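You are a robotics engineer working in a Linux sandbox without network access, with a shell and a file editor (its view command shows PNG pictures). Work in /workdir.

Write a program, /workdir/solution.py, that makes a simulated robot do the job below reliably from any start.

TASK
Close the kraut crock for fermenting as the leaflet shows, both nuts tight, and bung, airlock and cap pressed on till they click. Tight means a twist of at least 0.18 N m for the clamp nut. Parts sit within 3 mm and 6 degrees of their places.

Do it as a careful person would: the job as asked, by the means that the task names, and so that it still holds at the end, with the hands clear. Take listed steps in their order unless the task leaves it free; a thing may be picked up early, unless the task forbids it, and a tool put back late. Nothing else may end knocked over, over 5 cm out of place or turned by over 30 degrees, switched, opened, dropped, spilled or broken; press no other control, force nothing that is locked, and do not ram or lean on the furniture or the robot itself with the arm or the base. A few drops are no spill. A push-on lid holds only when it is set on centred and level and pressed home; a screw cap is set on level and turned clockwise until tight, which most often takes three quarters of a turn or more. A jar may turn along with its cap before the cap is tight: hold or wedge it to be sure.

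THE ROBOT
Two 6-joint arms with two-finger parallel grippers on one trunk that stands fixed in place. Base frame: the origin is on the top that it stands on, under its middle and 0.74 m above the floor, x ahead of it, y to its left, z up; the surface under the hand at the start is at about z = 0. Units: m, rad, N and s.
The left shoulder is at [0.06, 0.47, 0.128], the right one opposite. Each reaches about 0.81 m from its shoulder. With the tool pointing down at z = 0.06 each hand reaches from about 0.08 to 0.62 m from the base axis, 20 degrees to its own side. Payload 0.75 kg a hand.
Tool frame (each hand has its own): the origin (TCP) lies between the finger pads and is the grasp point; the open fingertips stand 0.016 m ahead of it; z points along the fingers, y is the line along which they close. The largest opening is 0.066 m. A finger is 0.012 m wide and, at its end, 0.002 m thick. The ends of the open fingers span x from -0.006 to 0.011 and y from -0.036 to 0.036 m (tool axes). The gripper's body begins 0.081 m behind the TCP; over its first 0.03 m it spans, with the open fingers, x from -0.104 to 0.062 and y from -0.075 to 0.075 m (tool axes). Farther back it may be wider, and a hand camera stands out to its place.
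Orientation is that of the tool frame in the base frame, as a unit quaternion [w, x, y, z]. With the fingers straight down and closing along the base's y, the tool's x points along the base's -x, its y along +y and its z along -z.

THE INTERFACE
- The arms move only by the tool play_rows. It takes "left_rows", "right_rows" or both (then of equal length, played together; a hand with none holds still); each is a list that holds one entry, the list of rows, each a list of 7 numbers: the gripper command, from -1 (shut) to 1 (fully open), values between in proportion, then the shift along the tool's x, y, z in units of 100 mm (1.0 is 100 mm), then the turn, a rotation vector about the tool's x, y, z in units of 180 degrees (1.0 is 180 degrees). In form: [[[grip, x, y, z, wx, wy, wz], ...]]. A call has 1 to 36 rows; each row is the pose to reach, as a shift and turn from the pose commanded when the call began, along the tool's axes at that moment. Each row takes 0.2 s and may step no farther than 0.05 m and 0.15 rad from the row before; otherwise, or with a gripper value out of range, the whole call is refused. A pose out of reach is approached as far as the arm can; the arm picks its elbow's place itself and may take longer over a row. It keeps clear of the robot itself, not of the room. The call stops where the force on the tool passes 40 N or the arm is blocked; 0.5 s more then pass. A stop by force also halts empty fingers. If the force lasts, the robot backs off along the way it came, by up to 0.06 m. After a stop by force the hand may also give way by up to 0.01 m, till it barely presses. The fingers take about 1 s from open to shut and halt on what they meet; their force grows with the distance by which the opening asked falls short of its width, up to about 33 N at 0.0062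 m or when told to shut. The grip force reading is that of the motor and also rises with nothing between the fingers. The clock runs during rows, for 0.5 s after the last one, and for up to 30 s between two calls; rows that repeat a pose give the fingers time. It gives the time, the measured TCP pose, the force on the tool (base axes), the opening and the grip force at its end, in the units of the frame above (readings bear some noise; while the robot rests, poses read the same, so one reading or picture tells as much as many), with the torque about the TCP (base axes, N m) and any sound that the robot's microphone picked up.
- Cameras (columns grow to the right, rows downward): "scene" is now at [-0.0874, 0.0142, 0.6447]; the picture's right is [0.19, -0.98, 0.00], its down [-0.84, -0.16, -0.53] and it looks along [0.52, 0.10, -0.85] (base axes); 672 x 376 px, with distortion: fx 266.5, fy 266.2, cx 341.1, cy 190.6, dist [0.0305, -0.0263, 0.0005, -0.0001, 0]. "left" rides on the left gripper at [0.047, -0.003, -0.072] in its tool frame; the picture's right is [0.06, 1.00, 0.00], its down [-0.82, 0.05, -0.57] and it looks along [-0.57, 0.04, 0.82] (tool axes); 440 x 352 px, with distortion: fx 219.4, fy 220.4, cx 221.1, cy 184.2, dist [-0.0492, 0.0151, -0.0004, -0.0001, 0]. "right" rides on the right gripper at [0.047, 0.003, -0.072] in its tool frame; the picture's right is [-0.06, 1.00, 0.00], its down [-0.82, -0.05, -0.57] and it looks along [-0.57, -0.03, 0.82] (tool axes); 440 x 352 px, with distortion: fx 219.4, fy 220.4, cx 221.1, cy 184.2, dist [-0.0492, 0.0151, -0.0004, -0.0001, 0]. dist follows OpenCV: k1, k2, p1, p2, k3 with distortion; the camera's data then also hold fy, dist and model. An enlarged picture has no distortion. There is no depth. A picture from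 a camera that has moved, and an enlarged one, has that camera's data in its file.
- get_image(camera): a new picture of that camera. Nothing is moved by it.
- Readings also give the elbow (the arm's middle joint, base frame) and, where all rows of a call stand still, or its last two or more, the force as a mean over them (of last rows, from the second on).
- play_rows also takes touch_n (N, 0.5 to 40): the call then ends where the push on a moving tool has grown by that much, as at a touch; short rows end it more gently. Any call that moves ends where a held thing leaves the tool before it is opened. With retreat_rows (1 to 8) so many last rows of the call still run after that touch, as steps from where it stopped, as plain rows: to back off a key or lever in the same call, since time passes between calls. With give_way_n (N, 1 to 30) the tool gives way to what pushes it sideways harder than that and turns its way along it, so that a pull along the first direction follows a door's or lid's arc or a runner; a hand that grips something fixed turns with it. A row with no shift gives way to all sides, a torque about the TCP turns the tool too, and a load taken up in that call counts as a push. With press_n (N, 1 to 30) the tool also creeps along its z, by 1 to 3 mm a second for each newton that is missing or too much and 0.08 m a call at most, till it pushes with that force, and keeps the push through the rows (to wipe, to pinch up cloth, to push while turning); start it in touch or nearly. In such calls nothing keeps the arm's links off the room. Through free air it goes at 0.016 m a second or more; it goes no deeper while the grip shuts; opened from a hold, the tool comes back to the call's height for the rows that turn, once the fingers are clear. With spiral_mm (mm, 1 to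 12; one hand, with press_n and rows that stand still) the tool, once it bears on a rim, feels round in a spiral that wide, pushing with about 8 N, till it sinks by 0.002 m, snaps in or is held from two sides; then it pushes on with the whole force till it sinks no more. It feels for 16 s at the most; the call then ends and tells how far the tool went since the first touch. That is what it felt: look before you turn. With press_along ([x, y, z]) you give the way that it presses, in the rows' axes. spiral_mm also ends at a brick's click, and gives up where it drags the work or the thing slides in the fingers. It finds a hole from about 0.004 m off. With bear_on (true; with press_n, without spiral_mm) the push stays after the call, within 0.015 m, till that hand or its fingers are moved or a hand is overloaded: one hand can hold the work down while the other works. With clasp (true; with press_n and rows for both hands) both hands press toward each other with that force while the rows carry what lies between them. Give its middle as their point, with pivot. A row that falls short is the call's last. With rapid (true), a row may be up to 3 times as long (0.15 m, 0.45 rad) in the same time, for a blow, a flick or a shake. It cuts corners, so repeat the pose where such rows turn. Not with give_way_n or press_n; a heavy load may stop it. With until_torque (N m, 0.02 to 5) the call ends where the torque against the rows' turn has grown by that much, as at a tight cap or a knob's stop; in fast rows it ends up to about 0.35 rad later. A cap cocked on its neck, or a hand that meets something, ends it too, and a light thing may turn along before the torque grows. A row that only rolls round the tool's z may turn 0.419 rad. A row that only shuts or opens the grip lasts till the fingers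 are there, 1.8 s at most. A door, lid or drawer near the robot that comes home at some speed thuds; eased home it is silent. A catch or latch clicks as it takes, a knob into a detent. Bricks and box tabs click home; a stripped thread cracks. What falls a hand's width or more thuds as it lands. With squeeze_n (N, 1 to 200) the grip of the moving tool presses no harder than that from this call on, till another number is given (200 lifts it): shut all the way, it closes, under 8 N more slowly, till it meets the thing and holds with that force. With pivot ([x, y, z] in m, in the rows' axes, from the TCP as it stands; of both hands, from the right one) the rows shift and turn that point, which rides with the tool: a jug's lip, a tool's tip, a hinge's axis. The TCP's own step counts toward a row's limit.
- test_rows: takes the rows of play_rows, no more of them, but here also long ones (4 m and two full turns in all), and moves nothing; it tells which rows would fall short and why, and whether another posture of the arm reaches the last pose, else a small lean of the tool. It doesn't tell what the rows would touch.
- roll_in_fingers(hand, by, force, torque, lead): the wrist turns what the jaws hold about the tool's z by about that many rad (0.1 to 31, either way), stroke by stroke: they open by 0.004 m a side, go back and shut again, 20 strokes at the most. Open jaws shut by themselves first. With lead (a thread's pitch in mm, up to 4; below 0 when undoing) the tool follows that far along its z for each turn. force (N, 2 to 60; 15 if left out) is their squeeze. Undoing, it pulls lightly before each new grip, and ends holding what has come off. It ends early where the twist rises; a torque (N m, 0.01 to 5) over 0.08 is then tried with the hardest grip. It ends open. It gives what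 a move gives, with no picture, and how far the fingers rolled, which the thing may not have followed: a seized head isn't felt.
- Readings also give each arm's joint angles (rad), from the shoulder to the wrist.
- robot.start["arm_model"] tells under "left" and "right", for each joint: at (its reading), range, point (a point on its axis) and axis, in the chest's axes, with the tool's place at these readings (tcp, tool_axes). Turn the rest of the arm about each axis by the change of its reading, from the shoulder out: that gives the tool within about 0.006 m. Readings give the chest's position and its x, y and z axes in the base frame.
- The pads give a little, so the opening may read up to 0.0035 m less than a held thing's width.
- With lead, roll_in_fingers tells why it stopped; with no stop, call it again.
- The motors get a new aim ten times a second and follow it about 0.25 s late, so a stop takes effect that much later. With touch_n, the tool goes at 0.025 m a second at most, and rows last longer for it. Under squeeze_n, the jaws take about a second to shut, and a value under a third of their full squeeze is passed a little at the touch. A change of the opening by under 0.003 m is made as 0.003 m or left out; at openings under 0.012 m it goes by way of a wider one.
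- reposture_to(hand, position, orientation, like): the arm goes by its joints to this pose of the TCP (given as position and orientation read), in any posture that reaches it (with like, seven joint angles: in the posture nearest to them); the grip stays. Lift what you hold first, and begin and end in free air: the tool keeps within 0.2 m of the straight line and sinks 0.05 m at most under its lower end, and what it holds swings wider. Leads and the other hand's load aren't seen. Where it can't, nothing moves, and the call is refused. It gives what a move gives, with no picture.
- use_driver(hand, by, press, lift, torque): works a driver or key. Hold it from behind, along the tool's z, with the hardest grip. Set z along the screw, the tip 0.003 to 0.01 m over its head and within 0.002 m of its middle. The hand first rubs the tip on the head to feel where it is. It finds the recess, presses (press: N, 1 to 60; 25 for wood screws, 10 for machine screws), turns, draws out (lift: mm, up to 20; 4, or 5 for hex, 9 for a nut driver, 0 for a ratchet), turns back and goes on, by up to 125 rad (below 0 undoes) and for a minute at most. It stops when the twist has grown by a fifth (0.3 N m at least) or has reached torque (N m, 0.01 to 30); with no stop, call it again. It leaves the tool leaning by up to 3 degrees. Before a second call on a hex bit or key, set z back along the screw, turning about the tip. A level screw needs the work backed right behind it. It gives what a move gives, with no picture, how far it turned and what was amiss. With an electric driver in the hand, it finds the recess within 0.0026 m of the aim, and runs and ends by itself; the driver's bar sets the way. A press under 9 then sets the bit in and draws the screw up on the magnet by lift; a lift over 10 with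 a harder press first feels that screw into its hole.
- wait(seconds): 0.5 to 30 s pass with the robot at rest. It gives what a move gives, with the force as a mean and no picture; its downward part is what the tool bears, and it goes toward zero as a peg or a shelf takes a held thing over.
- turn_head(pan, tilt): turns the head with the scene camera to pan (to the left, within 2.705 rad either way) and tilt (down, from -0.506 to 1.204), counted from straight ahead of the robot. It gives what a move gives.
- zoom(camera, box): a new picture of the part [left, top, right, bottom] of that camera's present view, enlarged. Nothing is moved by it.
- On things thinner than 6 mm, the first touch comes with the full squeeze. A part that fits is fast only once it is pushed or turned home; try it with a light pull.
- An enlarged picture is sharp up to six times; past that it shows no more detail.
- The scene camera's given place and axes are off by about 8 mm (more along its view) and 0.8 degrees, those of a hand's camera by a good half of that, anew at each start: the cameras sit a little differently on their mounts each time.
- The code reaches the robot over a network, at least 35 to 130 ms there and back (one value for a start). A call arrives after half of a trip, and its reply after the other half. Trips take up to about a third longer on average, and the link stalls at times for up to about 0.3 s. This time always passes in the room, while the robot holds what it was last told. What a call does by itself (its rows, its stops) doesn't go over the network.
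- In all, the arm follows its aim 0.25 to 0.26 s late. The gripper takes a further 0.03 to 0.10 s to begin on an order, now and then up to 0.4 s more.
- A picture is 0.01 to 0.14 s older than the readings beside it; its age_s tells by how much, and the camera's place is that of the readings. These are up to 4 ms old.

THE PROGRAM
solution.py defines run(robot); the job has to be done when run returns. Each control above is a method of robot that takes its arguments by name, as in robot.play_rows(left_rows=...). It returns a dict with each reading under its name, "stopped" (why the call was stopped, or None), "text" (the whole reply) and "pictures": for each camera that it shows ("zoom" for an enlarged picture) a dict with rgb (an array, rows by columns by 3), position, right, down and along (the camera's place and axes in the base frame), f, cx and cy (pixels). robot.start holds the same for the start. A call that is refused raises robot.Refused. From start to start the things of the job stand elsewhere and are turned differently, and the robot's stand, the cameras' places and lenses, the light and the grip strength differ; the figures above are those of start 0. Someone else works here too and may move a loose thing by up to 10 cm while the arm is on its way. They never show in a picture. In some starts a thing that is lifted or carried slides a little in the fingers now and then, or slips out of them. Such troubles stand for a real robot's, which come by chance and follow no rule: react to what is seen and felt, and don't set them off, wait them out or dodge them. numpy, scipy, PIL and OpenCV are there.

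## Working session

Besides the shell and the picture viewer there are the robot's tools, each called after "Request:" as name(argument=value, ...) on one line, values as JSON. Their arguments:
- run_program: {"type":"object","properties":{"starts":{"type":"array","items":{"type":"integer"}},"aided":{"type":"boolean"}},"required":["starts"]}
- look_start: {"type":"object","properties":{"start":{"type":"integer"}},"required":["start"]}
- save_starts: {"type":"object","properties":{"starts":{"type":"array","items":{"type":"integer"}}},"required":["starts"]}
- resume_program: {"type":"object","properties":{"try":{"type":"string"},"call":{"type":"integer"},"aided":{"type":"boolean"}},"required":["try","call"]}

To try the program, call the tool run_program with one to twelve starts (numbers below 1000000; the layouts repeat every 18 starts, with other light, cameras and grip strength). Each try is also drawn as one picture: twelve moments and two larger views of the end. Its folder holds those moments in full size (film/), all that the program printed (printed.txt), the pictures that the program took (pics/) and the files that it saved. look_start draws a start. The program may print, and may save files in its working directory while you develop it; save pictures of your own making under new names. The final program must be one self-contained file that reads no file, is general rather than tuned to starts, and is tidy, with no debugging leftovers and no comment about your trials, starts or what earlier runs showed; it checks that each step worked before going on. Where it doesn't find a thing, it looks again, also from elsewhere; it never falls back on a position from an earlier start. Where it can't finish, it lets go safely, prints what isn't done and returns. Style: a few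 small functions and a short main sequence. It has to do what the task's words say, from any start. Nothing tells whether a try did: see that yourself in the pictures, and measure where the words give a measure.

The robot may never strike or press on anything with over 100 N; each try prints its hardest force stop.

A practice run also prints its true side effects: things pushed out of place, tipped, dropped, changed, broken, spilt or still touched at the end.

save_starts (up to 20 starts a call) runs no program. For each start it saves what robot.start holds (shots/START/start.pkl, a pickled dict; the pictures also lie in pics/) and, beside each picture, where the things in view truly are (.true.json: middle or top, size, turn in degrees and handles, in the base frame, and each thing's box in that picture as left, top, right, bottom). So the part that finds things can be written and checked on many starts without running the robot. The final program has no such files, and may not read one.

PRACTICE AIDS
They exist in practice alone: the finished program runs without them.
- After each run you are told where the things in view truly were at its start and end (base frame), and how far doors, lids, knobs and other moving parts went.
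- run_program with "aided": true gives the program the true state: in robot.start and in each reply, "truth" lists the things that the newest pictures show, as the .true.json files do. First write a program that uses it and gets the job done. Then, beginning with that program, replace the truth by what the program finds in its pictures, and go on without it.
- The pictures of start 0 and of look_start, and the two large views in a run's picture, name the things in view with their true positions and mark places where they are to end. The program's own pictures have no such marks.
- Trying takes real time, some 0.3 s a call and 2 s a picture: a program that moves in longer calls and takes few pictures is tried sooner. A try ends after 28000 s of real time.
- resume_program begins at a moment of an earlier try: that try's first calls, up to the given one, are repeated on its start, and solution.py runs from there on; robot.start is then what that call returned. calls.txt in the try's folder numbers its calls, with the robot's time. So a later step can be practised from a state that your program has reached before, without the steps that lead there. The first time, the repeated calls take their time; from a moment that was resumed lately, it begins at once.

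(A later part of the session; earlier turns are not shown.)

```bash
cd /workdir && cat src/c_vision.py src/d_parts.py
```

```text
# ---------------------------------------------------------------- fitting shapes to pictures

def camera_pose(shot):
    axes = Rotation.from_matrix(np.array([shot['right'], shot['down'], shot['along']]).T)
    return frame(shot['position'], axes.as_rotvec())


class Picture:
    def __init__(self, shot, pose):
        self.pose, self.rgb = pose, shot['rgb']
        self.f, self.centre = shot['f'], np.array([shot['cx'], shot['cy']])
        self.size = np.array(self.rgb.shape[1::-1])
        lab = cv2.cvtColor(self.rgb.astype(np.float32) / 255, cv2.COLOR_RGB2Lab)
        self.lab = cv2.GaussianBlur(lab, (0, 0), 0.6) * np.float32([1, 1.5, 1.5])
        self.screen, self.tints = np.full(self.rgb.shape[:2], 9, np.float32), None

    def pixels(self, pose, points):
        seen = apply(inv(self.pose) @ pose, points)
        return self.centre + self.f * seen[..., :2] / np.maximum(seen[..., 2:], 0.005), seen[..., 2]

    def on_level(self, pixels, height):
        rays = np.concatenate([(pixels - self.centre) / self.f, np.ones_like(pixels[..., :1])], -1) @ self.pose[:3, :3].T
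        return self.pose[:3, 3] + rays * (height - self.pose[2, 3]) / np.minimum(rays[..., 2:], -0.01)

    def depths(self, bodies):
        """Depth map of (shape, pose) pairs."""
        depth, outlines, ranges = np.full_like(self.screen, 9), [np.zeros((0, 4, 2))], [[]]
        for shape, pose in bodies:
            eye = (inv(pose) @ self.pose)[:3, 3]
            uv, z = self.pixels(pose, shape.quads[(shape.normals * (eye - shape.quads[:, 0])).sum(1) > 0])
            shown = (z.min(1) > 0.005) & (uv.max(1) > 0).all(1) & (uv.min(1) < self.size).all(1)
            outlines.append(uv[shown])
            ranges.append(z[shown].mean(1))
        outlines, ranges = np.rint(np.vstack(outlines) * 8).astype(np.int32), np.concatenate(ranges)
        for i in np.argsort(-ranges):
            cv2.fillConvexPoly(depth, outlines[i], ranges[i], 8, 3)
        return depth

    def hide_behind(self, bodies, margin=4):
        self.screen = np.minimum(self.screen, cv2.erode(self.depths(bodies), np.ones((2 * margin + 1,) * 2)))

    def with_hidden(self, bodies):
        """A copy in which what lies behind the bodies is left out."""
        picture = copy.copy(self)
        picture.hide_behind(bodies, 2)
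        return picture

    def visible(self, shape, pose, depth):
        """Indices of the shape's edges that should show."""
        front = (shape.sides * ((inv(pose) @ self.pose)[:3, 3] - shape.points)[:, None]).sum(2) > 0
        uv, z = self.pixels(pose, shape.points)
        edge = (front[:, 0] != front[:, 1]) | (shape.sharp & front.all(1))
        i = np.flatnonzero(edge & (z > 0.01) & (uv > 4).all(1) & (uv < self.size - 5).all(1))
        u, v = np.rint(uv[i]).astype(int).T
        return i[z[i] < np.minimum(cv2.dilate(depth, np.ones((3, 3))), self.screen)[v, u] + 0.004]

    def edges(self, shape, pose, i):
        """Middles, directions and weights (by length) of edges in the picture."""
        uv = self.pixels(pose, shape.points[i])[0]
        along = (self.pixels(pose, shape.points[i] + shape.along[i] / 10)[0] - uv) * 10
        return uv, unit(along), np.minimum(norm(along) / 5, 2)

    def match(self, shape, pose, i, reach):
        """For each edge: the best step in the picture within reach pixels, its normal, weight and strength."""
        uv, along, length = self.edges(shape, pose, i)
        if not len(i):
            return uv, along, length, length
        across, offsets = along[:, ::-1] * (1, -1), np.arange(-2 * reach - 3, 2 * reach + 4) / 2
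        profile = sum(sample(self.lab, (uv + k * along)[:, None] + offsets[:, None] * across[:, None])
                      for k in (-1.5, 0, 1.5)) / 3
        steps = norm(profile[:, 2:] - profile[:, :-2])
        a, b, c, offsets = steps[:, :-2], steps[:, 1:-1], steps[:, 2:], offsets[2:-2]
        peaks = b * (b > a) * (b >= c)
        best = np.arange(len(i)), np.argmax(peaks * np.exp(-(offsets / reach) ** 2), 1)
        offset = offsets[best[1]] + np.clip((a - c) / np.minimum(a - 2 * b + c, -1e-6), -1, 1)[best] / 4
        return uv + offset[:, None] * across, across, length, peaks[best] ** 2 / (peaks[best] ** 2 + 25)


def sample(image, uv):
    return cv2.remap(image, uv.astype(np.float32), None, cv2.INTER_LINEAR, borderMode=cv2.BORDER_REPLICATE)


@dataclass
class Fit:
    x: np.ndarray
    covariance: np.ndarray
    matched: np.ndarray
    expected: np.ndarray

    def quality(self, bodies=slice(None)):
        """Share of the visible edges that were found."""
        return self.matched[bodies].sum() / max(self.expected[bodies].sum(), 10)


def fit(pictures, scene, sigma, reaches=(8, 5, 3, 2, 2), start=None):
    """Finds the x (prior: 0 +- sigma) for which scene(x), one list of (shape, pose) a picture, fits best."""
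    x = np.zeros(len(sigma)) if start is None else start
    for reach in reaches:
        found = []
        for picture, bodies in zip(pictures, scene(x)):
            depth = picture.depths(bodies)
            for shape, pose in bodies:
                i = picture.visible(shape, pose, depth)
                found.append((picture, i, *picture.match(shape, pose, i, reach)))

        def misfit(y):
            return np.concatenate([((picture.pixels(pose, shape.points[i])[0] - uv) * across).sum(1)
                                   for (shape, pose), (picture, i, uv, across, *_)
                                   in zip(itertools.chain(*scene(y)), found)])

        length, strength = (np.concatenate([f[k] for f in found]) for k in (4, 5))
        before = misfit(x)
        slopes = np.stack([(misfit(x + step / 1000) - before) * 1000 for step in np.diag(sigma)], 1)
        after = before
        for scale in np.maximum(0.35, reach / 3 * 0.75 ** np.arange(8)):
            weight = length * strength / (1 + (after / scale) ** 2) ** 2 / (1 + scale ** 2)
            covariance = inv(slopes.T @ (weight[:, None] * slopes) + np.eye(len(x)))
            step = -covariance @ (slopes.T @ (weight * before) + x / sigma)
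            after = before + slopes @ step
        x = x + step * sigma
    body = np.repeat(np.arange(len(found)), [len(f[1]) for f in found])
    matched, expected = (np.bincount(body, length * hit, len(found)) for hit in ((abs(after) < 1) & (strength > 0.2), 1))
    return Fit(x, covariance * np.outer(sigma, sigma), matched, expected)


def search(picture, scenes, reach):
    """Slides each list of (shape, pose) up to reach pixels across the picture; gives the best one's index and shift."""
    step = max(1.0, reach / 14)
    lab = cv2.GaussianBlur(picture.lab, (0, 0), step * 0.7)
    gx, gy = (cv2.Sobel(lab, -1, *d) * step for d in ((1, 0), (0, 1)))
    steps = np.array([norm(gx * np.sin(a) - gy * np.cos(a)) for a in np.arange(12) * np.pi / 12])
    steps = (steps - np.roll(steps, 6, 0)) / (steps + 30) * (picture.screen > 0.12)
    steps = np.pad(steps, [(0, 0)] + [(int(reach) + 2,) * 2] * 2)
    offsets = np.arange(-reach, reach + 0.1, step)
    shifts, scores = np.stack(np.meshgrid(offsets, offsets), -1).reshape(-1, 1, 2), []
    for bodies in scenes:
        depth = picture.depths(bodies)
        edges = [picture.edges(shape, pose, picture.visible(shape, pose, depth)) for shape, pose in bodies]
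        uv, along, length = (np.concatenate(column) for column in zip(*edges))
        some = slice(None, None, len(uv) // 400 + 1)
        u, v = np.rint(uv[some] + shifts + int(reach) + 2).astype(int).transpose(2, 0, 1)
        bins = np.rint(np.arctan2(along[some, 1], along[some, 0]) * 12 / np.pi).astype(int) % 12
        scores.append(steps[bins, v, u] @ length[some] / (length[some].sum() + 10))
    best, shift = np.unravel_index(np.argmax(scores), np.shape(scores))
    return best, shifts[shift, 0]


def measure(picture, scenes, basis, reach, sigma):
    """Fits the likeliest list of (shape, pose) as one body that lies up to reach metres aside.

    It shifts along and turns about the axes of basis. Gives the new poses and the fit's quality.
    """
    def fitted(bodies, start):
        def scene(x):
            return [[(shape, basis @ nudge(x) @ inv(basis) @ pose) for shape, pose in bodies]]

        result = fit([picture], scene, sigma, (10, 8, 5, 3, 2, 2) if start.any() else (6, 4, 3, 2, 2), start)
        return [pose for _, pose in scene(result.x)[0]], result.quality()

    uv, distance = picture.pixels(basis, np.eye(4, 3, -1) * MM)
    best, shift = search(picture, scenes, reach * picture.f / distance[0])
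    slopes = (uv[1:] - uv[0]).T / MM * sigma[:3]
    start = np.r_[sigma[:3] * (shift @ inv(slopes @ slopes.T + np.eye(2)) @ slopes), 0, 0, 0]
    return max(fitted(scenes[0], np.zeros(6)), fitted(scenes[best], start), key=lambda found: found[1])


def measure_one(picture, shape, poses, reach, sigma, basis=None):
    basis = frame(apply(poses[0], shape.middle)) if basis is None else basis
    (pose,), quality = measure(picture, [[(shape, pose)] for pose in poses], basis, reach, sigma)
    return pose, quality


class Camera:
    """Subclasses give lens (a whole picture), viewpoint and shoot(box)."""

    def whole(self):
        return self.shoot([0, 0, *self.lens.size.tolist()])

    def close_up(self, point, radius):
        x, y, z = apply(inv(self.viewpoint), point)
        z, size = max(z, 0.01), self.lens.size
        height = np.clip(2.4 * self.lens.f * max(radius, 0.04) / z + 8, size[1] / 6, size[1])
        half = size * height / size[1] / 2
        centre = np.clip(self.lens.centre + self.lens.f * np.array([x, y]) / z, half, size - half)
        return self.shoot(np.r_[centre - half, centre + half].round(1).tolist())


class Head(Camera):
    def __init__(self, robot):
        self.robot, self.correction = robot, np.eye(4)
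        robot.turn_head(pan=0.0, tilt=1.0)
        shot = robot.get_image(camera='scene')['pictures']['scene']
        self.lens = Picture(shot, camera_pose(shot))

    @property
    def viewpoint(self):
        return self.correction @ self.lens.pose

    def shoot(self, box):
        shot = self.robot.zoom(camera='scene', box=box)['pictures']['zoom']
        return Picture(shot, self.correction @ camera_pose(shot))

    def overview(self):
        return [self.shoot((np.tile(self.lens.size, 2) * (x, y, x + 0.54, y + 0.54)).round().tolist())
                for x in (0.0, 0.46) for y in (0.08, 0.46)]


# ---------------------------------------------------------------- the parts and where they are

# Colour against the table's: log red/green, log blue/green, log brightness; then the tolerance of each.
COLOURS = {
    'crock': (0.47, -0.47, -0.80, 0.20, 0.22, 0.35), 'holder': (0.44, -0.55, -0.50, 0.12, 0.15, 0.35),
    'lid': (0.35, -0.52, -0.05, 0.12, 0.16, 0.35), 'grid': (0.13, -0.12, 0.45, 0.09, 0.09, 0.32),
    'stone': (0.14, -0.14, -0.10, 0.09, 0.09, 0.50), 'seal': (0.95, -0.45, -0.55, 0.40, 0.22, 0.60),
    'nut': (-0.42, 0.42, -0.45, 0.27, 0.25, 0.60), 'bung': (0.13, -0.07, -0.95, 0.16, 0.16, 0.50),
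    'cup': (0.05, -0.075, 0.27, 0.05, 0.05, 0.25), 'bell': (1.30, -0.15, -0.65, 0.40, 0.20, 0.55),
    'cap': (0.33, -1.50, -0.25, 0.22, 0.60, 0.50),
}
TABLE = (0, 0, -0.2, 0.07, 0.07, 0.45)
CELL = 0.003
AREA = np.dstack(np.meshgrid(np.arange(-0.1, 0.7, CELL), np.arange(-0.58, 0.7, CELL), indexing='ij'))
OPEN_TABLE = (norm(AREA) > 0.075) & ((AREA[..., 0] > 0.08) | (abs(AREA[..., 1]) < 0.36))
LYING = {'cup': 16.5, 'bell': 10.75, 'nut': 13.95, 'bung': 13.3}


@dataclass(eq=False)
class Part:
    kind: str
    pose: np.ndarray = None
    in_hand: np.ndarray = None
    fitted: bool = False
    squashed: Shape = None
    not_at: np.ndarray = None
    misses: int = 0
    turns: float = 0

    @property
    def shape(self):
        return self.squashed or SHAPES[self.kind]

    @property
    def body(self):
        return self.shape, self.pose

    @property
    def middle(self):
        return apply(self.pose, self.shape.middle)

    def stand_at(self, middle):
        self.pose = frame(middle, (0, 0, np.arctan2(self.pose[1, 0], self.pose[0, 0]))) @ frame(-self.shape.middle)

    def rests(self, position, step=5):
        """The ways in which it can lie on the table with its middle over a position, in groups."""
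        middle = self.shape.middle
        turns = spin('z', np.arange(0, 180 if self.kind in ('crock', 'lid') else 360, step) * DEG)
        ways = [(np.eye(4)[None] if self.kind not in ('crock', 'holder', 'lid', 'stone') else turns, middle[2])]
        if self.kind in LYING:
            ways.append((turns[::2] @ spin('y', np.pi / 2), LYING[self.kind] * MM))
        return [frame((*position[:2], height)) @ turned @ frame(-middle) for turned, height in ways]


def best_turn(picture, bodies, widest):
    """The turn about the first body's axis at which lugs, ears and nuts fit best; the round middle is left out."""
    shape, axis = bodies[0]
    turns = axis @ spin('z', np.arange(-widest, widest + 1, 3) * DEG) @ inv(axis)
    return turns[search(picture.with_hidden([(DRUM, axis @ up(2 * shape.middle[2]))]),
                        [[(shape, turn @ pose) for shape, pose in bodies] for turn in turns], 6)[0]]


def locate(picture, part, groups, reach, sigma):
    """The best fit of a part from groups of poses, and its quality. What lies on its side is tried end for end."""
    tried = [measure_one(picture, part.shape, poses, reach, sigma) for poses in groups]
    pose = max(tried, key=lambda found: found[1])[0]
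    if 1 < tilt(pose) < 2.1:
        waist = np.array([0, 0, 0.0384]) if part.kind == 'cup' else part.shape.middle
        swapped = pose @ frame(waist) @ spin('y', np.pi) @ frame(-waist)
        tried.append(measure_one(picture, part.shape, [swapped], reach, sigma))
    elif part.kind in ('crock', 'lid'):
        tried.append(measure_one(picture, part.shape, [best_turn(picture, [(part.shape, pose)], 90) @ pose], 0.004, sigma))
    return max(tried, key=lambda found: found[1])


def tints(picture):
    """Each pixel's colour against that of the table round it, as in COLOURS."""
    r, g, b = np.log(cv2.GaussianBlur(picture.rgb.astype(np.float32), (0, 0), 0.8) + 10).transpose(2, 0, 1)
    colour = np.dstack([r - g, b - g, (r + g + b) / 3])
    ground = picture.on_level(np.dstack(np.meshgrid(*map(np.arange, picture.size))), 0)
    bare = (norm((ground[..., :2] - (0.25, 0.05)) / (0.35, 0.55)) < 1) & (picture.screen > 8)
    if not bare.any():
        return colour * np.nan
    usual = np.median(colour[bare], 0)
    table = (abs(colour - usual) < (0.06, 0.06, 0.4)).all(2).astype(np.float32)[..., None]
    near = cv2.blur(np.dstack([(colour - usual) * table, table]), (91, 91))
    return colour - usual - near[..., :3] / (near[..., 3:] + 0.02)


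def has_colour(picture, part, pose):
    """Whether the part's colour shows where it would be in a pose."""
    shown = picture.depths([(part.shape, pose)]) < np.minimum(picture.screen + 0.004, 8)
    colour = np.array(COLOURS[part.kind])
    alike = (abs(tints(picture)[shown] - colour[:3]) < colour[3:] * (1.3, 1.3, 3)).all(1)
    return alike.sum() > 0.4 * len(alike) + 30


def from_above(pictures, colour, height):
    """Map over AREA of where the pictures show a colour, and of where they see at all."""
    points = np.dstack([AREA, AREA[..., 0] * 0 + height])
    alike, seen = np.zeros((2, *AREA.shape[:2]), np.float32)
    for picture in pictures:
        if picture.tints is None:
            picture.tints = tints(picture)
        uv = picture.pixels(np.eye(4), points)[0]
        shown = (sample(picture.screen, uv) > 8) & ((uv > 0) & (uv < picture.size)).all(2)
        alike += shown * sample((abs(picture.tints - colour[:3]) < colour[3:]).all(2).astype(np.float32), uv)
        seen += shown
    return alike / np.maximum(seen, 1), seen > 0


def sightings(part, pictures):
    """Places where a patch of the part's colour and size lies on the table, the likeliest first."""
    shape = part.shape
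    alike, seen = from_above(pictures, COLOURS[part.kind], shape.middle[2])
    other = np.maximum(alike, seen - from_above(pictures, TABLE, shape.middle[2])[0])
    span = int(shape.radius * 1.5 / CELL) + 5
    r = np.hypot(*np.mgrid[-span:span + 1, -span:span + 1]) * CELL / (shape.radius + CELL)
    ring = (r > 1.15) & (r <= r[0, span])
    score = np.minimum(cv2.filter2D(alike, -1, (r < 1) * (1 - 0.3 * r * r)) * CELL ** 2 / shape.area, 1.2)
    score *= np.maximum(0, 1 - 1.3 * cv2.filter2D(other, -1, ring / ring.sum())) ** 2 * OPEN_TABLE
    for _ in range(3):
        if score.max() < 0.12:
            return
        distance = norm(AREA - AREA[np.unravel_index(score.argmax(), score.shape)])
        score[distance < max(shape.radius, 0.03)] = 0
        yield np.r_[np.average(AREA[distance < shape.radius], 0, alike[distance < shape.radius] + 1e-6), shape.middle[2]]


class Bench:
    """All that is known about the things on the table."""

    def __init__(self, head, arms):
        self.head, self.arms = head, arms
        kinds = 'leaflet crock holder lid grid seal stone stone cap bell nut nut bung cup'
        self.parts = [Part(kind) for kind in kinds.split()]
        self.crock = self.named('crock')[0]
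        self.fixtures = [(POST, np.eye(4))] + [(ARM_BASE, frame(arm.shoulder * (1, 1, 0))) for arm in arms]

    def named(self, *kinds):
        return [part for kind in kinds for part in self.parts if part.kind == kind]

    def known(self, but=()):
        return [part for part in self.parts if part.pose is not None and part not in but]

    def bodies(self, but=()):
        return self.fixtures + [part.body for part in self.known(but)]

    def assembly(self, but=None):
        """The crock and the parts that show on it."""
        hidden = [but] + self.named('grid', 'stone') * self.named('lid')[0].fitted
        return [self.crock] + [part for part in self.parts if part.fitted and part not in hidden]

    def clicks(self):
        """Push fits heard going home, less those heard coming loose."""
        return sum(arm.clicks for arm in self.arms)

    def move_crock(self, motion):
        for part in self.known(self.named('leaflet')):
            if part.middle[2] > 0.06:
                part.pose = motion @ part.pose

    def find_leaflet(self, doubt):
        """The leaflet stands somewhere at the back, facing the robot; doubt is that of the table's height in mm."""
        picture, leaflet = self.head.whole(), self.named('leaflet')[0]
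        picture.hide_behind(self.bodies([leaflet]), 2)
        groups = [[frame((x, y, 0), (0, 0, yaw * DEG)) for y in (0, -0.15, 0.15) for yaw in range(-105, -74, 3)]
                  for x in (0.58, 0.65, 0.72)]
        pose, quality = locate(picture, leaflet, groups, 0.1, spread([60, 60, doubt], [doubt / 8, doubt / 8, 5]))
        if quality > 0.5:
            leaflet.pose = pose

    def identify(self, part, camera, position, doubt):
        """Looks closely at a position, and takes the part's pose from there if its outline fits."""
        picture = camera.close_up(position, part.shape.radius + 0.015)
        if camera in self.arms:
            camera.masked(picture)
        picture.hide_behind(self.bodies([part]), 2)
        sigma = spread([30, 30, doubt], [doubt / 8, doubt / 8, 6])
        pose, quality = locate(picture, part, part.rests(position), 0.012 + part.shape.radius / 4, sigma)
        if quality > 0.42:
            part.pose = pose
        return quality > 0.42

    def spot(self, camera, parts, doubt=2.0, pictures=None):
        """Looks for those of the parts that have no pose."""
        missing = [part for part in parts if part.pose is None and part.kind in COLOURS]
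        if missing:
            pictures = pictures or camera.overview()
            for picture in pictures:
                picture.hide_behind(self.bodies())
        for part in missing:
            places = [place for place in sightings(part, pictures)
                      if camera is not self.head or part.not_at is None or norm(place - part.not_at) > 0.02]
            if any(self.identify(part, camera, place, doubt) for place in places):
                for picture in pictures:
                    picture.hide_behind([part.body])

    def crock_motion(self, picture, parts, reach, widest):
        """How the crock has slid and turned (by up to some degrees) in a picture, and the fit's quality."""
        def slid(motion, reach):
            poses, quality = measure(picture, [[(part.shape, motion @ part.pose) for part in parts]],
                                     motion @ self.crock.pose @ up(0.13), reach,
                                     spread([reach / MM, reach / MM, 0.05], [0.005, 0.005, 3]))
            return poses[0] @ inv(self.crock.pose), quality

        motion, quality = slid(np.eye(4), reach)
        turn = best_turn(picture, [(part.shape, motion @ part.pose) for part in parts], widest) if widest else np.eye(4)
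        return (motion, quality) if turn[0, 0] > 0.9999 else max((motion, quality), slid(turn @ motion, 0.006), key=lambda f: f[1])

    def follow_crock(self):
        """Measures the crock, with all that is on it, from the head; searches round about if it has moved."""
        for reach in (0.012, 0.11, 0.012):
            picture = self.head.close_up(apply(self.crock.pose, np.array([0, 0, 0.1])), 0.09 + reach)
            motion, quality = self.crock_motion(picture, self.assembly(), reach, 90)
            if quality > 0.5 or reach > 0.1:
                self.move_crock(motion)
            if quality > 0.5 and reach < 0.1:
                return
        raise Trouble('the crock is not to be seen')

    def find_on_crock(self, part, place):
        """Looks from the head for a part at or near its place on the crock."""
        picture = self.head.close_up(place[:3, 3], 0.09)
        picture.hide_behind([other.body for other in self.assembly(but=part)], 1)
        tilts = [frame(turn=(x * DEG, y * DEG, 0)) for x in (0, -4, 4) for y in (0, -4, 4)]
        groups = [[place], [place @ up(0.004) @ tilted for tilted in tilts]]
        pose, quality = locate(picture, part, groups, 0.012, spread([8, 8, 1], [2, 2, 5]))
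        part.pose = pose if quality > 0.4 and has_colour(picture, part, pose) else None

    def refresh(self):
        """Forgets loose parts where the head sees bare table, and looks for all that are missing."""
        pictures = self.head.overview()
        loose = [part for part in self.parts if not part.fitted and part.kind in HANDLES]
        bare = from_above(pictures, TABLE, 0.005)[0]
        for part in loose:
            if part.pose is not None and part.middle[2] < 0.06:
                i, j = np.rint((apply(part.pose, part.shape.cloud)[:, :2] - AREA[0, 0]) / CELL).astype(int).T
                if bare[i.clip(0, len(bare) - 1), j.clip(0, bare.shape[1] - 1)].mean() > 0.8:
                    part.pose = None
        self.spot(self.head, loose, pictures=pictures)

    def level(self):
        """Corrects the head camera's height and tilt so that the large things stand upright on z = 0."""
        rows = [np.eye(3, 4) / (0.015, 0.014, 0.014, 1)]
        for part in self.known(self.named('leaflet')):
            rows.append(np.r_[1, part.middle[:2], part.pose[2, 3]] * part.shape.radius / 0.06 / MM)
            rows.append(np.c_[np.eye(2, 3, 1), -part.pose[:2, 2]] * part.shape.radius / 0.1 / (0.4 * DEG))
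        height, along_x, along_y = least_squares(lambda p: np.vstack(rows) @ np.r_[p, -1], np.zeros(3), loss='soft_l1').x
        correction = frame((0, 0, -height), (-along_y, along_x, 0))
        self.head.correction = correction @ self.head.correction
        for part in self.known():
            eye, middle = self.head.viewpoint[:3, 3], apply(correction, part.middle)
            part.stand_at(eye + (middle - eye) * (part.shape.middle[2] - eye[2]) / (middle[2] - eye[2]))

    def take_stock(self):
        """Levels the head camera by the large things, then looks for the rest."""
        large = self.named('crock', 'holder', 'lid', 'grid')
        self.find_leaflet(12)
        self.spot(self.head, large, doubt=12)
        self.level()
        for part in large:
            if part.pose is not None:
                self.identify(part, self.head, part.middle, 6)
        self.level()
        self.find_leaflet(3)
        self.spot(self.head, self.parts)
```

```bash
cd /workdir && cat src/e_arm.py src/f_plan.py
```

```text
# ---------------------------------------------------------------- the arms

STICTION = np.array([2.5, 18, 6, 4, 6, 4]) / 1000
DITHER = np.array([5, 0, 12, 8, 12, 8]) / 1000
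SAG = np.array([0, -10, -6, 0, 0, 0]) / 1000
SAG_WHEN_STRETCHED = np.array([0, -23, 0, 0, 0, 0]) / 1000
STIFFNESS = np.array([200, 150, 280, 120, 120, 13])
WIDEST = 0.066


def pointing(position, yaw=0.0, lean=0.0, toward=None):
    """Tool pose that points down, leaning so that the fingers point toward an azimuth."""
    toward = yaw if toward is None else toward
    return frame(position) @ spin('z', toward) @ spin('y', -lean) @ spin('z', yaw - toward) @ spin('y', np.pi)


class Arm(Camera):
    """Joint angles q are those read by the motors; poses are true ones, as far as calibrated."""

    def __init__(self, robot, side):
        self.robot, self.side, self.sign = robot, side, 1 if side == 'left' else -1
        model = robot.start['arm_model'][side]
        shoulder, elbow, wrist, tcp = np.array([*(model['point'][j] for j in (1, 3, 5)), model['tcp']])
        self.shoulder = shoulder + robot.start['chest position']
        self.upper, self.fore, self.hand = norm(elbow - shoulder), norm(wrist - elbow), norm(tcp - wrist)
        self.crook = np.arccos((elbow - shoulder)[2] / self.upper) - model['at'][1]
        self.low, self.high = np.array([[-1.32, -1.7, 0.72, -2.2, 0.3, -2.92], [1.32, 1.17, 2.95, 2.2, 2.12, 2.92]])
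        self.errors, self.mount_error, self.sightings, self.clicks = np.zeros(18), np.zeros(6), [], 0
        self.read(robot.start)
        self.lens = Picture(robot.start['pictures'][side], None)
        self.mount = inv(self.forward(self.q)) @ camera_pose(robot.start['pictures'][side])
        self.aim, self.sag, self.grip, self.load = self.q, np.zeros(6), 1.0, None
        self.troubled, self.trim = False, np.eye(4)

    def forearm(self, q):
        return (frame(self.shoulder) @ spin('z', q[..., 0]) @ spin('y', q[..., 1] + self.crook) @ up(self.upper)
                @ spin('y', q[..., 2] - self.crook))

    def forward(self, q):
        return (self.forearm(q) @ up(self.fore) @ spin('z', q[..., 3]) @ spin('y', q[..., 4]) @ spin('z', q[..., 5])
                @ up(self.hand))

    def inverse(self, pose, least_bend=0.0):
        x, y, z = np.moveaxis(pose[..., :3, 3] - self.hand * pose[..., :3, 2] - self.shoulder, -1, 0)
        cosine = (x * x + y * y + z * z - self.upper ** 2 - self.fore ** 2) / (2 * self.upper * self.fore)
        swing, bend = np.arctan2(y, x), np.arccos(np.clip(cosine, -1, np.cos(least_bend)))
        lift = np.arctan2(np.hypot(x, y), z) - np.arctan2(self.fore * np.sin(bend), self.upper + self.fore * np.cos(bend))
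        r = spin('y', -lift - bend) @ spin('z', -swing) @ pose
        return np.stack([swing, lift - self.crook, bend + self.crook, np.arctan2(r[..., 1, 2], r[..., 0, 2]),
                         tilt(r), np.arctan2(r[..., 2, 1], -r[..., 2, 0])], -1)

    def tool_at(self, q, errors=None):
        errors = self.errors if errors is None else errors
        return self.trim @ nudge(errors[6:12]) @ self.forward(q + errors[:6])

    def camera_at(self, q, errors=None):
        errors = self.errors if errors is None else errors
        return self.tool_at(q, errors) @ nudge_about(self.mount[:3, 3], errors[12:]) @ self.mount

    def joints_for(self, pose):
        return self.inverse(inv(self.trim @ nudge(self.errors[6:12])) @ pose, 0.5 + self.errors[2]) - self.errors[:6]

    def slack(self, q):
        """How far the joints are inside their useful range."""
        return np.minimum(q - self.low, self.high - q).min(-1)

    def holding(self, q):
        """The aim that holds the joints at q against gravity."""
        return q + SAG + SAG_WHEN_STRETCHED * np.sin(q[..., 1:2] + self.crook) + self.sag

    def learn_sag(self, error):
        self.sag = np.clip(self.sag + error, -0.015, 0.015)

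    @property
    def tool(self):
        return self.tool_at(self.q)

    def read(self, reply):
        w, x, y, z = reply[self.side + '_orientation']
        self.q = self.inverse(frame(reply[self.side + '_position'], Rotation.from_quat([x, y, z, w]).as_rotvec()))
        self.opening, self.reply = reply[self.side + '_grip_width'], reply
        self.clicks += str(reply.get('heard')).count('snap') - str(reply.get('heard')).count('pop')

    def rows(self, path, start):
        steps = twist(inv(self.forward(start)) @ self.forward(np.array(path))) * np.repeat([10, 1 / np.pi], 3)
        for before, turn in zip(steps[:-1, 3:], steps[1:, 3:]):
            if norm(turn - before) > 1:
                turn -= 2 * unit(turn)
        return {self.side + '_rows': [[[self.grip, *step] for step in steps.tolist()]]}

    def play(self, path, **options):
        """Plays joint aims as rows. Tells whether they all ran; any stop but one on torque is trouble."""
        path = self.between([self.aim, *path])
        for first in range(0, len(path), 20):
            piece = path[first:first + 20]
            self.read(self.robot.play_rows(**self.rows(piece, self.aim), **options))
            stop = self.reply['stopped']
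            self.aim = self.q if stop else piece[-1]
            if stop and 'torque grew' in stop:
                return False
            if stop or abs(self.aim - self.q).max() > 0.2:
                self.anchor(self.holding(self.q))
                raise Trouble(f'the arm was held up: {stop}')
        return True

    def between(self, waypoints, pace=1.0):
        """Joint aims through the waypoints, close enough to be rows."""
        path = []
        for a, b in zip(waypoints, waypoints[1:]):
            poses = self.forward(np.linspace(a, b, 9))
            steps = twist(inv(poses[:-1]) @ poses[1:])
            count = 8 * max(norm(steps[:, :3]).max() / 0.04, norm(steps[:, 3:]).max() / 0.13) / pace
            path += list(np.linspace(a, b, int(count) + 2)[1:])
        return path

    def can_follow(self, waypoints):
        """Asks the robot whether this way keeps clear of its own body."""
        path = self.between(waypoints)
        path = path[::-1][::len(path) // 30 + 1][::-1]
        return 'every row is in reach' in self.robot.test_rows(**self.rows(path, self.aim))['text']

    def anchor(self, aim):
        """Commands an aim close by outright, so that later rows count from a known pose."""
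        self.aim, pose = aim, self.forward(aim)
        self.read(self.robot.reposture_to(hand=self.side, position=pose[:3, 3].tolist(), like=np.insert(aim, 2, 0).tolist(),
                                          orientation=np.roll(Rotation.from_matrix(pose[:3, :3]).as_quat(), 1).tolist()))

    def follow(self, path, free=True, **options):
        """Takes the joints along a path, drawing each against its friction; in free air it learns their sag."""
        path = np.array([self.q, *path])
        ways, mark = np.zeros_like(path), self.q
        for i, q in enumerate(path[1:], 1):
            moved = abs(q - mark) > 0.002
            ways[i], mark = np.where(moved, np.sign(q - mark), ways[i - 1]), np.where(moved, q, mark)
        aims = (self.holding(path) + STICTION * ways)[1:]
        done = self.play([*aims, aims[-1]], **options)
        if done and free:
            self.learn_sag(0.5 * (path[-1] - self.q) * abs(ways[-1]))
        return done

    def line(self, goal, step=0.01, **options):
        """Takes the tool straight to a pose."""
        start = self.tool
        way = twist(inv(start) @ goal)
        count = int(max(norm(way[:3]) / step, norm(way[3:]) / 0.08)) + 1
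        return self.follow(self.joints_for(start @ nudge(np.outer(np.arange(1, count + 1) / count, way))), **options)

    def shoulder_still(self, goal):
        """Joints that reach the goal's position with the shoulder, the stickiest joint, left where it is."""
        q = self.joints_for(goal)
        slopes = twist(inv(goal) @ self.tool_at(q + np.eye(6) * 1e-4)).T * 1e4 / spread(0.2, 0.6)[:, None]
        lag = self.q[1] - q[1]
        return q + np.insert(np.linalg.lstsq(np.delete(slopes, 1, 1), -slopes[:, 1] * lag, None)[0], 1, lag)

    def settle(self, goal, within=0.5, point=(0, 0, 0)):
        """Brings a point of the tool within some mm of its goal, shaking the joints free of their friction."""
        for _ in range(3):
            if abs(self.joints_for(goal)[1] - self.q[1]) > 0.009:
                self.line(goal)
        for attempt in range(5):
            error = apply(goal, np.array(point)) - apply(self.tool, np.array(point))
            if norm(error * (1, 1, 0.4)) < within * MM and norm(twist(inv(goal) @ self.tool)[3:]) < 0.03:
                return
            q = self.shoulder_still(goal)
            aim = frame(apply(goal, np.array(point)) - apply(self.tool_at(q), np.array(point))) @ goal
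            q = self.shoulder_still(aim)
            if attempt:
                self.learn_sag(0.6 * (self.shoulder_still(frame(error) @ aim) - q))
            self.play([self.holding(q) + DITHER * share for share in (*(-0.82) ** np.arange(13), 0, 0)])

    def swung(self, pose, height):
        """The pose as the shoulder alone would lift it by a height."""
        return self.tool_at(self.joints_for(pose) - np.eye(6)[1] * height / norm((pose[:3, 3] - self.shoulder)[:2]))

    def lower(self, depth):
        """Lets the tool down, or till it bears lightly, by the shoulder alone: the other joints stay as settled."""
        lever = norm((self.tool[:3, 3] - self.shoulder)[:2])
        goal = self.q[1] + depth / lever
        for _ in range(30):
            level, left = self.holding(self.q)[1] + STICTION[1], goal - self.q[1]
            aim = level + min(left, 0.016)
            if left < 0.0005 / lever or self.aim[1] > level + 0.024:
                return
            lifts = np.linspace(self.aim[1], max(aim, self.aim[1] + np.clip(left, 0.003, 0.008)), 4)[[1, 2, 3, 3]]
            self.play([np.r_[self.aim[0], lift, self.aim[2:]] for lift in lifts])

    def rise(self, height):
        """Lifts the tool by the shoulder alone, so that the fingers don't stray sideways."""
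        lift = self.holding(self.q)[1] - STICTION[1] - height / norm((self.tool[:3, 3] - self.shoulder)[:2])
        self.play([np.r_[self.aim[0], lift, self.aim[2:]] for lift in np.linspace(self.aim[1], lift, 5)[[1, 2, 3, 4, 4]]])

    def come_down(self, goal, within, point=(0, 0, 0)):
        self.settle(self.swung(goal, 0.003), within, point)
        self.lower(apply(self.tool, np.array(point))[2] - apply(goal, np.array(point))[2])

    def relax(self):
        self.play([self.holding(self.q)] * 2)

    def press(self, goal, force, point):
        """Aims at a pose and so far beyond it that a point of the tool presses straight down with a force."""
        q = self.joints_for(goal)
        heights = (self.tool_at(q + np.eye(7, 6, -1) * 1e-4) @ np.r_[point, 1])[:, 2]
        torques = force * (heights[0] - heights[1:]) * 1e4
        aim = self.holding(q) + torques / STIFFNESS + STICTION * np.tanh(torques)
        self.play(self.between([self.aim, aim], 0.1) + [aim] * 2)

    def open(self, width):
        self.grip = float(np.clip(2 * width / WIDEST - 1, -1, 1))
        self.play([self.aim])

    def close(self, force):
        self.grip = -1.0
        self.play([self.aim], squeeze_n=force)

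    @property
    def viewpoint(self):
        return self.camera_at(self.q)

    def shoot(self, box):
        shot = self.robot.zoom(camera=self.side, box=box)['pictures']['zoom']
        self.q = self.inverse(camera_pose(shot) @ inv(self.mount))
        return Picture(shot, self.viewpoint)

    def masked(self, picture):
        picture.hide_behind(fingers(FINGERS, self.tool, self.opening))
        return picture

    def overview(self):
        return [self.masked(self.whole())]

    def calibrate_mount(self):
        """Finds how the camera sits, from the fingers' outlines at two openings."""
        views = []
        for self.grip in (0.0, 1.0):
            self.play([self.aim])
            views.append((self.whole(), self.tool, self.opening))
        result = fit([view[0] for view in views],
                     lambda x: [fingers(FINGER_TIPS, tool @ inv(nudge_about(self.mount[:3, 3], x)), opening)
                                for _, tool, opening in views], spread(4, 0.4), (14, 10, 6, 4, 2, 2))
        self.errors[12:] = self.mount_error = result.x

    def calibrate_joints(self, picture, landmarks):
        """Adds where the landmarks show the camera to be, and solves for the joints' offsets anew."""
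        def seen_from(x):
            return [(shape, picture.pose @ inv(picture.pose @ nudge(x)) @ pose) for shape, pose in landmarks]

        rolls = np.outer(np.arange(-8, 9, 2) * DEG, np.eye(6)[5])
        best, (du, dv) = search(picture, [seen_from(x) for x in rolls], 42 if len(self.sightings) < 3 else 14)
        start = rolls[best] + np.array([0, 0, 0, dv, -du, 0]) * 0.85 / picture.f
        result = fit([picture], lambda x: [seen_from(x)], spread(15, 4), (12, 10, 8, 5, 3, 2, 2), start)
        if result.quality() < 0.5 or result.matched.sum() < 60:
            return
        weights = np.linalg.cholesky(inv(9 * result.covariance + np.diag(spread(0.7, 0.2) ** 2))).T
        self.sightings.append((self.q, inv(picture.pose @ nudge(result.x)), weights))
        qs, measured, weights = map(np.array, zip(*self.sightings))
        prior, sigma = np.r_[np.zeros(12), self.mount_error], np.r_[[2 * DEG] * 6, spread([10, 10, 2], [0.3, 0.3, 1]), spread(1, 0.3)]

        def misfit(errors):
            seen = weights @ twist(measured @ self.camera_at(qs, errors))[..., None]
            return np.r_[seen.ravel(), (errors - prior) / sigma]

        self.errors = least_squares(misfit, self.errors, x_scale=sigma, loss='soft_l1', f_scale=2).x


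# ---------------------------------------------------------------- planning

@dataclass
class Handle:
    """Where a part is gripped (mm, its own frame), how wide it is there, and how far the fingers open."""
    point: tuple
    width: float
    opening: float
    force: float = 30


HANDLES = {
    'grid': Handle((0, 0, 25), 14, 28), 'stone': Handle((0, 28, 23), 15.4, 23),
    'seal': Handle((0, 62, 7), 8.6, 20), 'lid': Handle((0, 0, 19.5), 43.6, 60),
    'nut': Handle((0, 0, 9), 27.9, 42), 'bung': Handle((0, 0, 20), 30, 44, 12),
    'cup': Handle((0, 0, 48), 33, 48), 'bell': Handle((0, 0, 28.5), 21.5, 34), 'cap': Handle((0, 0, 8), 39.7, 54),
}
PAD = np.array([0.0025, 0, 0.011])
ROUND = spin('z', np.arange(0, 360, 10) * DEG)
HOVER = 0.045
STEEPEST = 51 * DEG


def grasps(kind):
    """Tool poses in the part's frame."""
    turns = {'stone': ROUND, 'lid': ROUND, 'seal': ROUND[::18]}.get(kind, ROUND[:1])
    leans = np.arange(-140, 141, 5 if kind == 'cup' else 10) if kind in LYING else np.arange(-50, 51, 10)
    tools = turns[:, None] @ spin('y', np.pi - leans * DEG) @ frame(-PAD)
    return frame(np.array(HANDLES[kind].point) * MM) @ tools.reshape(-1, 4, 4)


def twins(kind, pose):
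    """The poses in which the part looks the same."""
    return pose @ {'stone': ROUND[:1], 'lid': ROUND[::18]}.get(kind, ROUND)


def cloud(*skins):
    return np.vstack([skin.reshape(-1, 3) for skin in skins]) * MM


TIP_CLOUD = cloud(loft(oblong(-12, 16, 1, 18, -22), oblong(-2, 8.5, 0, 2, 16), 6))
KNUCKLE_CLOUD = cloud(loft(oblong(-24, 30, 2, 27, -68), oblong(-18, 23, 2, 25, -36), 14))
BODY_CLOUD = cloud(block(-30, 30, 75, -110, -70, 16), block(36, 62, 16, -110, -63, 12),
                   block(-115, -30, 28, -135, -82, 16), block(-40, 40, 40, -240, -110, 22))


class Terrain:
    """Height maps of the things on the table, swollen by a few margins."""
    CORNER, STEP, MARGINS = np.array([-0.3, -0.9]), 0.002, (0, 0.002, 0.008, 0.018)

    def __init__(self, bodies):
        quads = np.vstack([apply(pose, shape.quads[shape.normals @ pose[2, :3] > 0.01]) for shape, pose in bodies])
        heights, tops = np.zeros((620, 900), np.float32), quads[..., 2].max(1)
        outlines = self.cells(quads)[..., ::-1].astype(np.int32)
        for i in np.argsort(tops):
            cv2.fillConvexPoly(heights, np.ascontiguousarray(outlines[i]), tops[i])
        heights[:, :self.cells(np.array([0, SIDE_WALL]))[1]] = 1
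        self.maps = [cv2.dilate(heights + (heights > 0) * np.float32(margin),
                                cv2.getStructuringElement(cv2.MORPH_ELLIPSE, (2 * round(margin / self.STEP) + 1,) * 2))
                     for margin in self.MARGINS]

    def cells(self, points):
        return np.rint((points[..., :2] - self.CORNER) / self.STEP).astype(int).clip(0, (619, 899))

    def crowding(self, poses, points, costs, sag=0.0):
        """For each pose, the cost of the tightest margin that one of the points breaks."""
        moved = points @ poses[:, :3, :3].transpose(0, 2, 1) + poses[:, None, :3, 3]
        i, j = self.cells(moved).transpose(2, 0, 1)
        return np.max([(moved[..., 2] - sag < heights[i, j]).any(1) * cost for heights, cost in zip(self.maps, costs)], 0)

    def cost(self, arm, q, openings, load=None):
        """How closely postures come to things; 100 or more is a collision."""
        tools = arm.tool_at(q)
        tips, knuckles = (np.vstack([(points + (0, opening / 2, 0)) * (1, side, 1) for side in (1, -1) for opening in openings])
                          for points in (TIP_CLOUD, KNUCKLE_CLOUD))
        cost = self.crowding(tools, tips, (100, 1.5, 0.3, 0.05))
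        cost += self.crowding(tools, np.vstack([knuckles, BODY_CLOUD]), (100, 100, 5, 0.4), 0.008)
        cost += self.crowding(arm.forearm(q), cloud(block(-30, 30, 30, 60, 300, 30)), (100, 100, 5, 0.4), 0.01)
        return cost if load is None else cost + self.crowding(tools, load, (100, 100, 1, 0.2), 0.005)


SIDE_WALL = -0.575


def reach_costs(arm, tools, terrain, handle, hover):
    """The cost of working at each tool pose, coming from hover above it; infinite where it can't be done."""
    cost, lean = np.full(tools.shape[:-2], np.inf), np.pi - tilt(tools)
    usable = (lean < STEEPEST) & (abs(tools[..., 2, 1]) < 0.36)
    if usable.any():
        q, above = (arm.joints_for(up(height) @ tools[usable]) for height in (0.002, hover))
        slack = np.minimum(arm.slack(q), arm.slack(above))
        costs = np.where(slack > 0, 3 * lean[usable] ** 2 + 3 * np.maximum(0.15 - slack, 0) + 0.03 * abs(q[:, 5])
                         + 6 * tools[usable][:, 2, 1] ** 2 + 8 * np.maximum(1.05 - q[:, 2], 0) ** 2, np.inf)
        costs[slack > 0] += terrain.cost(arm, q[slack > 0], (handle.width * MM, handle.opening * MM)) if (slack > 0).any() else 0
        cost[usable] = np.where(costs < 100, costs, np.inf)
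    return cost


@dataclass
class Target:
    """The poses that a part may be let go at, from how high it comes down, and an eye that is to see it there."""
    poses: np.ndarray
    hover: float = HOVER
    eye: np.ndarray = None

    def costs(self, arm, tools, terrain, handle):
        costs = reach_costs(arm, tools, terrain, handle, self.hover)
        if self.eye is None:
            return costs
        hand = tools[..., :3, 3] - 0.11 * tools[..., :3, 2] - self.eye
        return 2 * costs + np.exp(-(norm(np.cross(hand, unit(self.poses[0, :3, 3] - self.eye))) / 0.06) ** 2)


@dataclass
class Move:
    cost: float
    arm: Arm
    grasp: np.ndarray
    target: Target


class Planner:
    """Chooses the arm and grasp that take a part to its target, by way of the table if need be."""

    def __init__(self, bench, part):
        self.arms, self.part, self.terrain = bench.arms, part, Terrain(bench.bodies([part]))
        self.grasps, self.handle = grasps(part.kind), HANDLES[part.kind]

    def costs(self, target):
        """Indexed by arm, pose and grasp."""
        tools = target.poses[:, None] @ self.grasps
        return np.array([target.costs(arm, tools, self.terrain, self.handle) for arm in self.arms])

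    def free_spots(self, tilts):
        """Targets on the table with room round them, those nearest to both arms first."""
        spots = np.array([(x, y) for x in np.arange(0.17, 0.47, 0.03) for y in np.arange(-0.3, 0.31, 0.03)])
        for spot in spots[np.argsort(norm((spots - (0.28, 0)) * (1, 1.3)))]:
            poses = np.vstack(self.part.rests(spot, 15 if self.part.kind in LYING else 45))
            poses = poses[np.isin(np.rint(tilt(poses) / DEG), tilts)]
            for pose in poses[self.terrain.crowding(up(0.001) @ poses, self.part.shape.cloud, (1, 1, 1, 1)) == 0]:
                yield Target(twins(self.part.kind, pose))

    def spot_for_load(self, arm):
        for spot in self.free_spots((0, 90)):
            if spot.costs(arm, spot.poses @ inv(self.part.in_hand), self.terrain, self.handle).min() < 3:
                return spot
        raise Trouble(f'no place to put the {self.part.kind} down')

    def first_move(self, target):
        here = twins(self.part.kind, self.part.pose)
        picking, ending = self.costs(Target(here)), self.costs(target).min(1)

        def move(placing, target, later=0.0):
            total = picking + placing[:, None]
            arm, twin, grasp = np.unravel_index(total.argmin(), total.shape)
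            return Move(total.min() + later, self.arms[arm], inv(self.part.pose) @ here[twin] @ self.grasps[grasp], target)

        if not np.isfinite(picking).any() or not np.isfinite(ending).any():
            raise Trouble(f'no way to grip the {self.part.kind} where it is or where it goes')
        best, least = move(ending, target), picking.min() + ending.min() + 1.5
        lying = self.part.kind == 'cup' or tilt(self.part.pose) > 2
        for count, spot in enumerate(self.free_spots([90 if lying else 0])):
            if best.cost < least + 0.3 + count * 0.02:
                break
            resting = self.costs(spot).min(1)
            best = min(best, move(resting, spot, min((resting + ending).min(), 30) + 1.5), key=lambda m: m.cost)
        if not np.isfinite(best.cost):
            raise Trouble(f'no way to move the {self.part.kind}')
        return best


def raised(arm, q, height, shift):
    """A posture above q, drawn in toward the shoulder as far as that takes."""
    tool = arm.tool_at(q)
    tool = frame((*shift, max(0, height - tool[2, 3]))) @ tool
    wrist = apply(tool, np.array([0, 0, -arm.hand])) - arm.shoulder
    excess = max(0, norm(wrist[:2]) - np.sqrt(max(0.575 ** 2 - wrist[2] ** 2, 0.01)))
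    return arm.joints_for(frame(-excess * unit(wrist * (1, 1, 0))) @ tool).clip(arm.low, arm.high)


def travel(bench, arm, goal):
    """Takes the arm to a posture by the clearest of many ways over the things."""
    held = arm.load
    terrain = Terrain(bench.bodies([held]))
    load = apply(held.in_hand, held.shape.cloud[::len(held.shape.cloud) // 250 + 1]) if held else None
    random, ways = np.random.default_rng(0), [[arm.q, goal]]
    for height, scatter in itertools.product(np.arange(0.1, 0.37, 0.03), (0, 0.03, 0.06)):
        ways.append([arm.q, *[raised(arm, q, height, random.normal(size=2) * scatter) for q in (arm.q, goal)], goal])

    def cost(way):
        path = np.array(arm.between(way, 0.4))
        costs = terrain.cost(arm, path, [arm.opening], load)
        return np.where(costs < 100, costs, 1e4).sum() + len(path) * 0.01

    for way in sorted(ways, key=cost)[:6]:
        if cost(way) < 1e4 and arm.can_follow(way):
            arm.follow(arm.between(way, 0.65 if held else 0.8))
            return
    raise Trouble('no clear way for the arm')
```

```bash
cd /workdir && cat src/g_handling.py
```

```text
# ---------------------------------------------------------------- picking up and putting down

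def holds(arm, part):
    return 0.55 < arm.opening / MM / HANDLES[part.kind].width < 1.2


def measure_load(arm, picture=None):
    """Measures how the held part sits in the fingers."""
    part, pads = arm.load, arm.tool @ frame(PAD)
    if not holds(arm, part):
        raise Trouble(f'the {part.kind} has slipped out')
    picture = picture or arm.masked(arm.close_up(apply(arm.tool @ part.in_hand, part.shape.middle), part.shape.radius))
    for angles, reach, enough in (((0, -4, 4, -8, 8), 0.004, 0.45), ((0, *range(-78, 79, 12)), 0.012, 0.52)):
        poses = [pads @ spin('y', angle * DEG) @ frame(-PAD) @ part.in_hand for angle in angles]
        pose, quality = measure_one(picture, part.shape, poses, reach, spread([3, 0.5, 2], [1.5, 4, 3]), pads)
        if quality > enough:
            part.in_hand = inv(arm.tool) @ pose
            return


def park(bench, arms):
    for arm in arms:
        if abs(arm.q - parking(arm)).max() > 0.1:
            travel(bench, arm, parking(arm))
            arm.anchor(arm.aim)
        arm.trim = np.eye(4)


def approach(bench, arm, pose, opening):
    """Takes one empty hand to a pose, with the other out of the way."""
    park(bench, [other for other in bench.arms if other is not arm])
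    arm.open(opening * MM)
    travel(bench, arm, arm.joints_for(pose))


def confirm(bench, arm, part):
    """Measures a part from the hand above it."""
    picture = arm.masked(arm.close_up(part.middle, part.shape.radius + 0.015))
    picture.hide_behind(bench.bodies([part]), 2)
    slant = 0.5 if part.middle[2] < 0.06 else 3
    pose, quality = locate(picture, part, [[part.pose]], 0.012, spread([10, 10, 2], [slant, slant, 5]))
    if quality < 0.4:
        part.not_at, part.pose = part.middle, None
        raise Trouble(f'the {part.kind} is not where it was')
    reversed_, part.pose = pose[:3, 2] @ part.pose[:3, 2] < 0, pose
    if reversed_:
        raise Trouble(f'the {part.kind} lies the other way round')


def pick(bench, part, move):
    arm, handle = move.arm, HANDLES[part.kind]
    approach(bench, arm, up(HOVER) @ part.pose @ move.grasp, handle.opening)
    confirm(bench, arm, part)
    goal = up(-1.5 * MM * min(part.misses, 2)) @ part.pose @ move.grasp
    arm.line(up(0.025) @ goal)
    arm.line(up(0.005) @ goal)
    arm.come_down(goal, 1.0)
    arm.close(handle.force)
    if not holds(arm, part):
        part.misses += 1
        raise Trouble(f'missed the {part.kind}')
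    aside = apply(inv(arm.tool) @ goal, PAD)[1]
    part.in_hand, part.pose, arm.load = frame((0, -aside, 0)) @ inv(arm.tool) @ part.pose, None, part
    part.not_at, part.misses, part.fitted = None, 0, False
    if part.kind == 'bung':
        part.in_hand = max(twins(part.kind, part.in_hand), key=lambda pose: pose[1, 1])
        part.squashed = Shape(*[skin * (1, (arm.opening / MM + 0.5) / handle.width, 1) for skin in SHAPES['bung'].skins])
    arm.line(up(HOVER) @ arm.tool)
    measure_load(arm)


def carry(bench, arm, target):
    """Takes the held part over the target; gives the index of the pose chosen there."""
    part = arm.load
    tools = target.poses @ inv(part.in_hand)
    costs = target.costs(arm, tools, Terrain(bench.bodies()), HANDLES[part.kind])
    if not np.isfinite(costs).any():
        raise Trouble(f'the {part.kind} cannot be set down as it is held')
    travel(bench, arm, arm.joints_for(up(target.hover) @ tools[costs.argmin()]))
    return costs.argmin()


def let_go(arm):
    part, arm.load = arm.load, None
    part.pose, part.squashed = arm.tool @ part.in_hand, None
    arm.open(HANDLES[part.kind].opening * MM)
    arm.line(up(HOVER) @ arm.tool)


def put_down(bench, arm, target):
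    part = arm.load
    pose = target.poses[carry(bench, arm, target)]
    measure_load(arm)
    arm.line(up(0.008) @ pose @ inv(part.in_hand))
    arm.come_down(up(0.003) @ pose @ inv(part.in_hand), 1.5)
    arm.lower(0.006)
    let_go(arm)
    part.pose = pose


def fetch(bench, part, target):
    """Gets the part into a hand that can take it to the target."""
    for _ in range(4):
        move = Planner(bench, part).first_move(target)
        pick(bench, part, move)
        if move.target is target:
            return move.arm
        put_down(bench, move.arm, move.target)
    raise Trouble(f'no grip found for the {part.kind}')


def empty_hand(bench, arm):
    """Draws a hand back after trouble, and sets what it still holds on the table."""
    part = arm.load
    if part:
        arm.close(HANDLES[part.kind].force)
    if part and not holds(arm, part):
        arm.load = part.squashed = None
    if not arm.load and arm.grip == -1:
        arm.open(arm.opening + 0.008)
    if arm.tool[2, 3] < 0.24:
        arm.follow(np.linspace(arm.q, raised(arm, arm.q, arm.tool[2, 3] + 0.05, (0, 0)), 6))
    if arm.load:
        put_down(bench, arm, Planner(bench, part).spot_for_load(arm))


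def clear_hands(bench):
    for arm in bench.arms:
        if arm.load or arm.troubled:
            empty_hand(bench, arm)
        arm.troubled = False
    park(bench, bench.arms)
```

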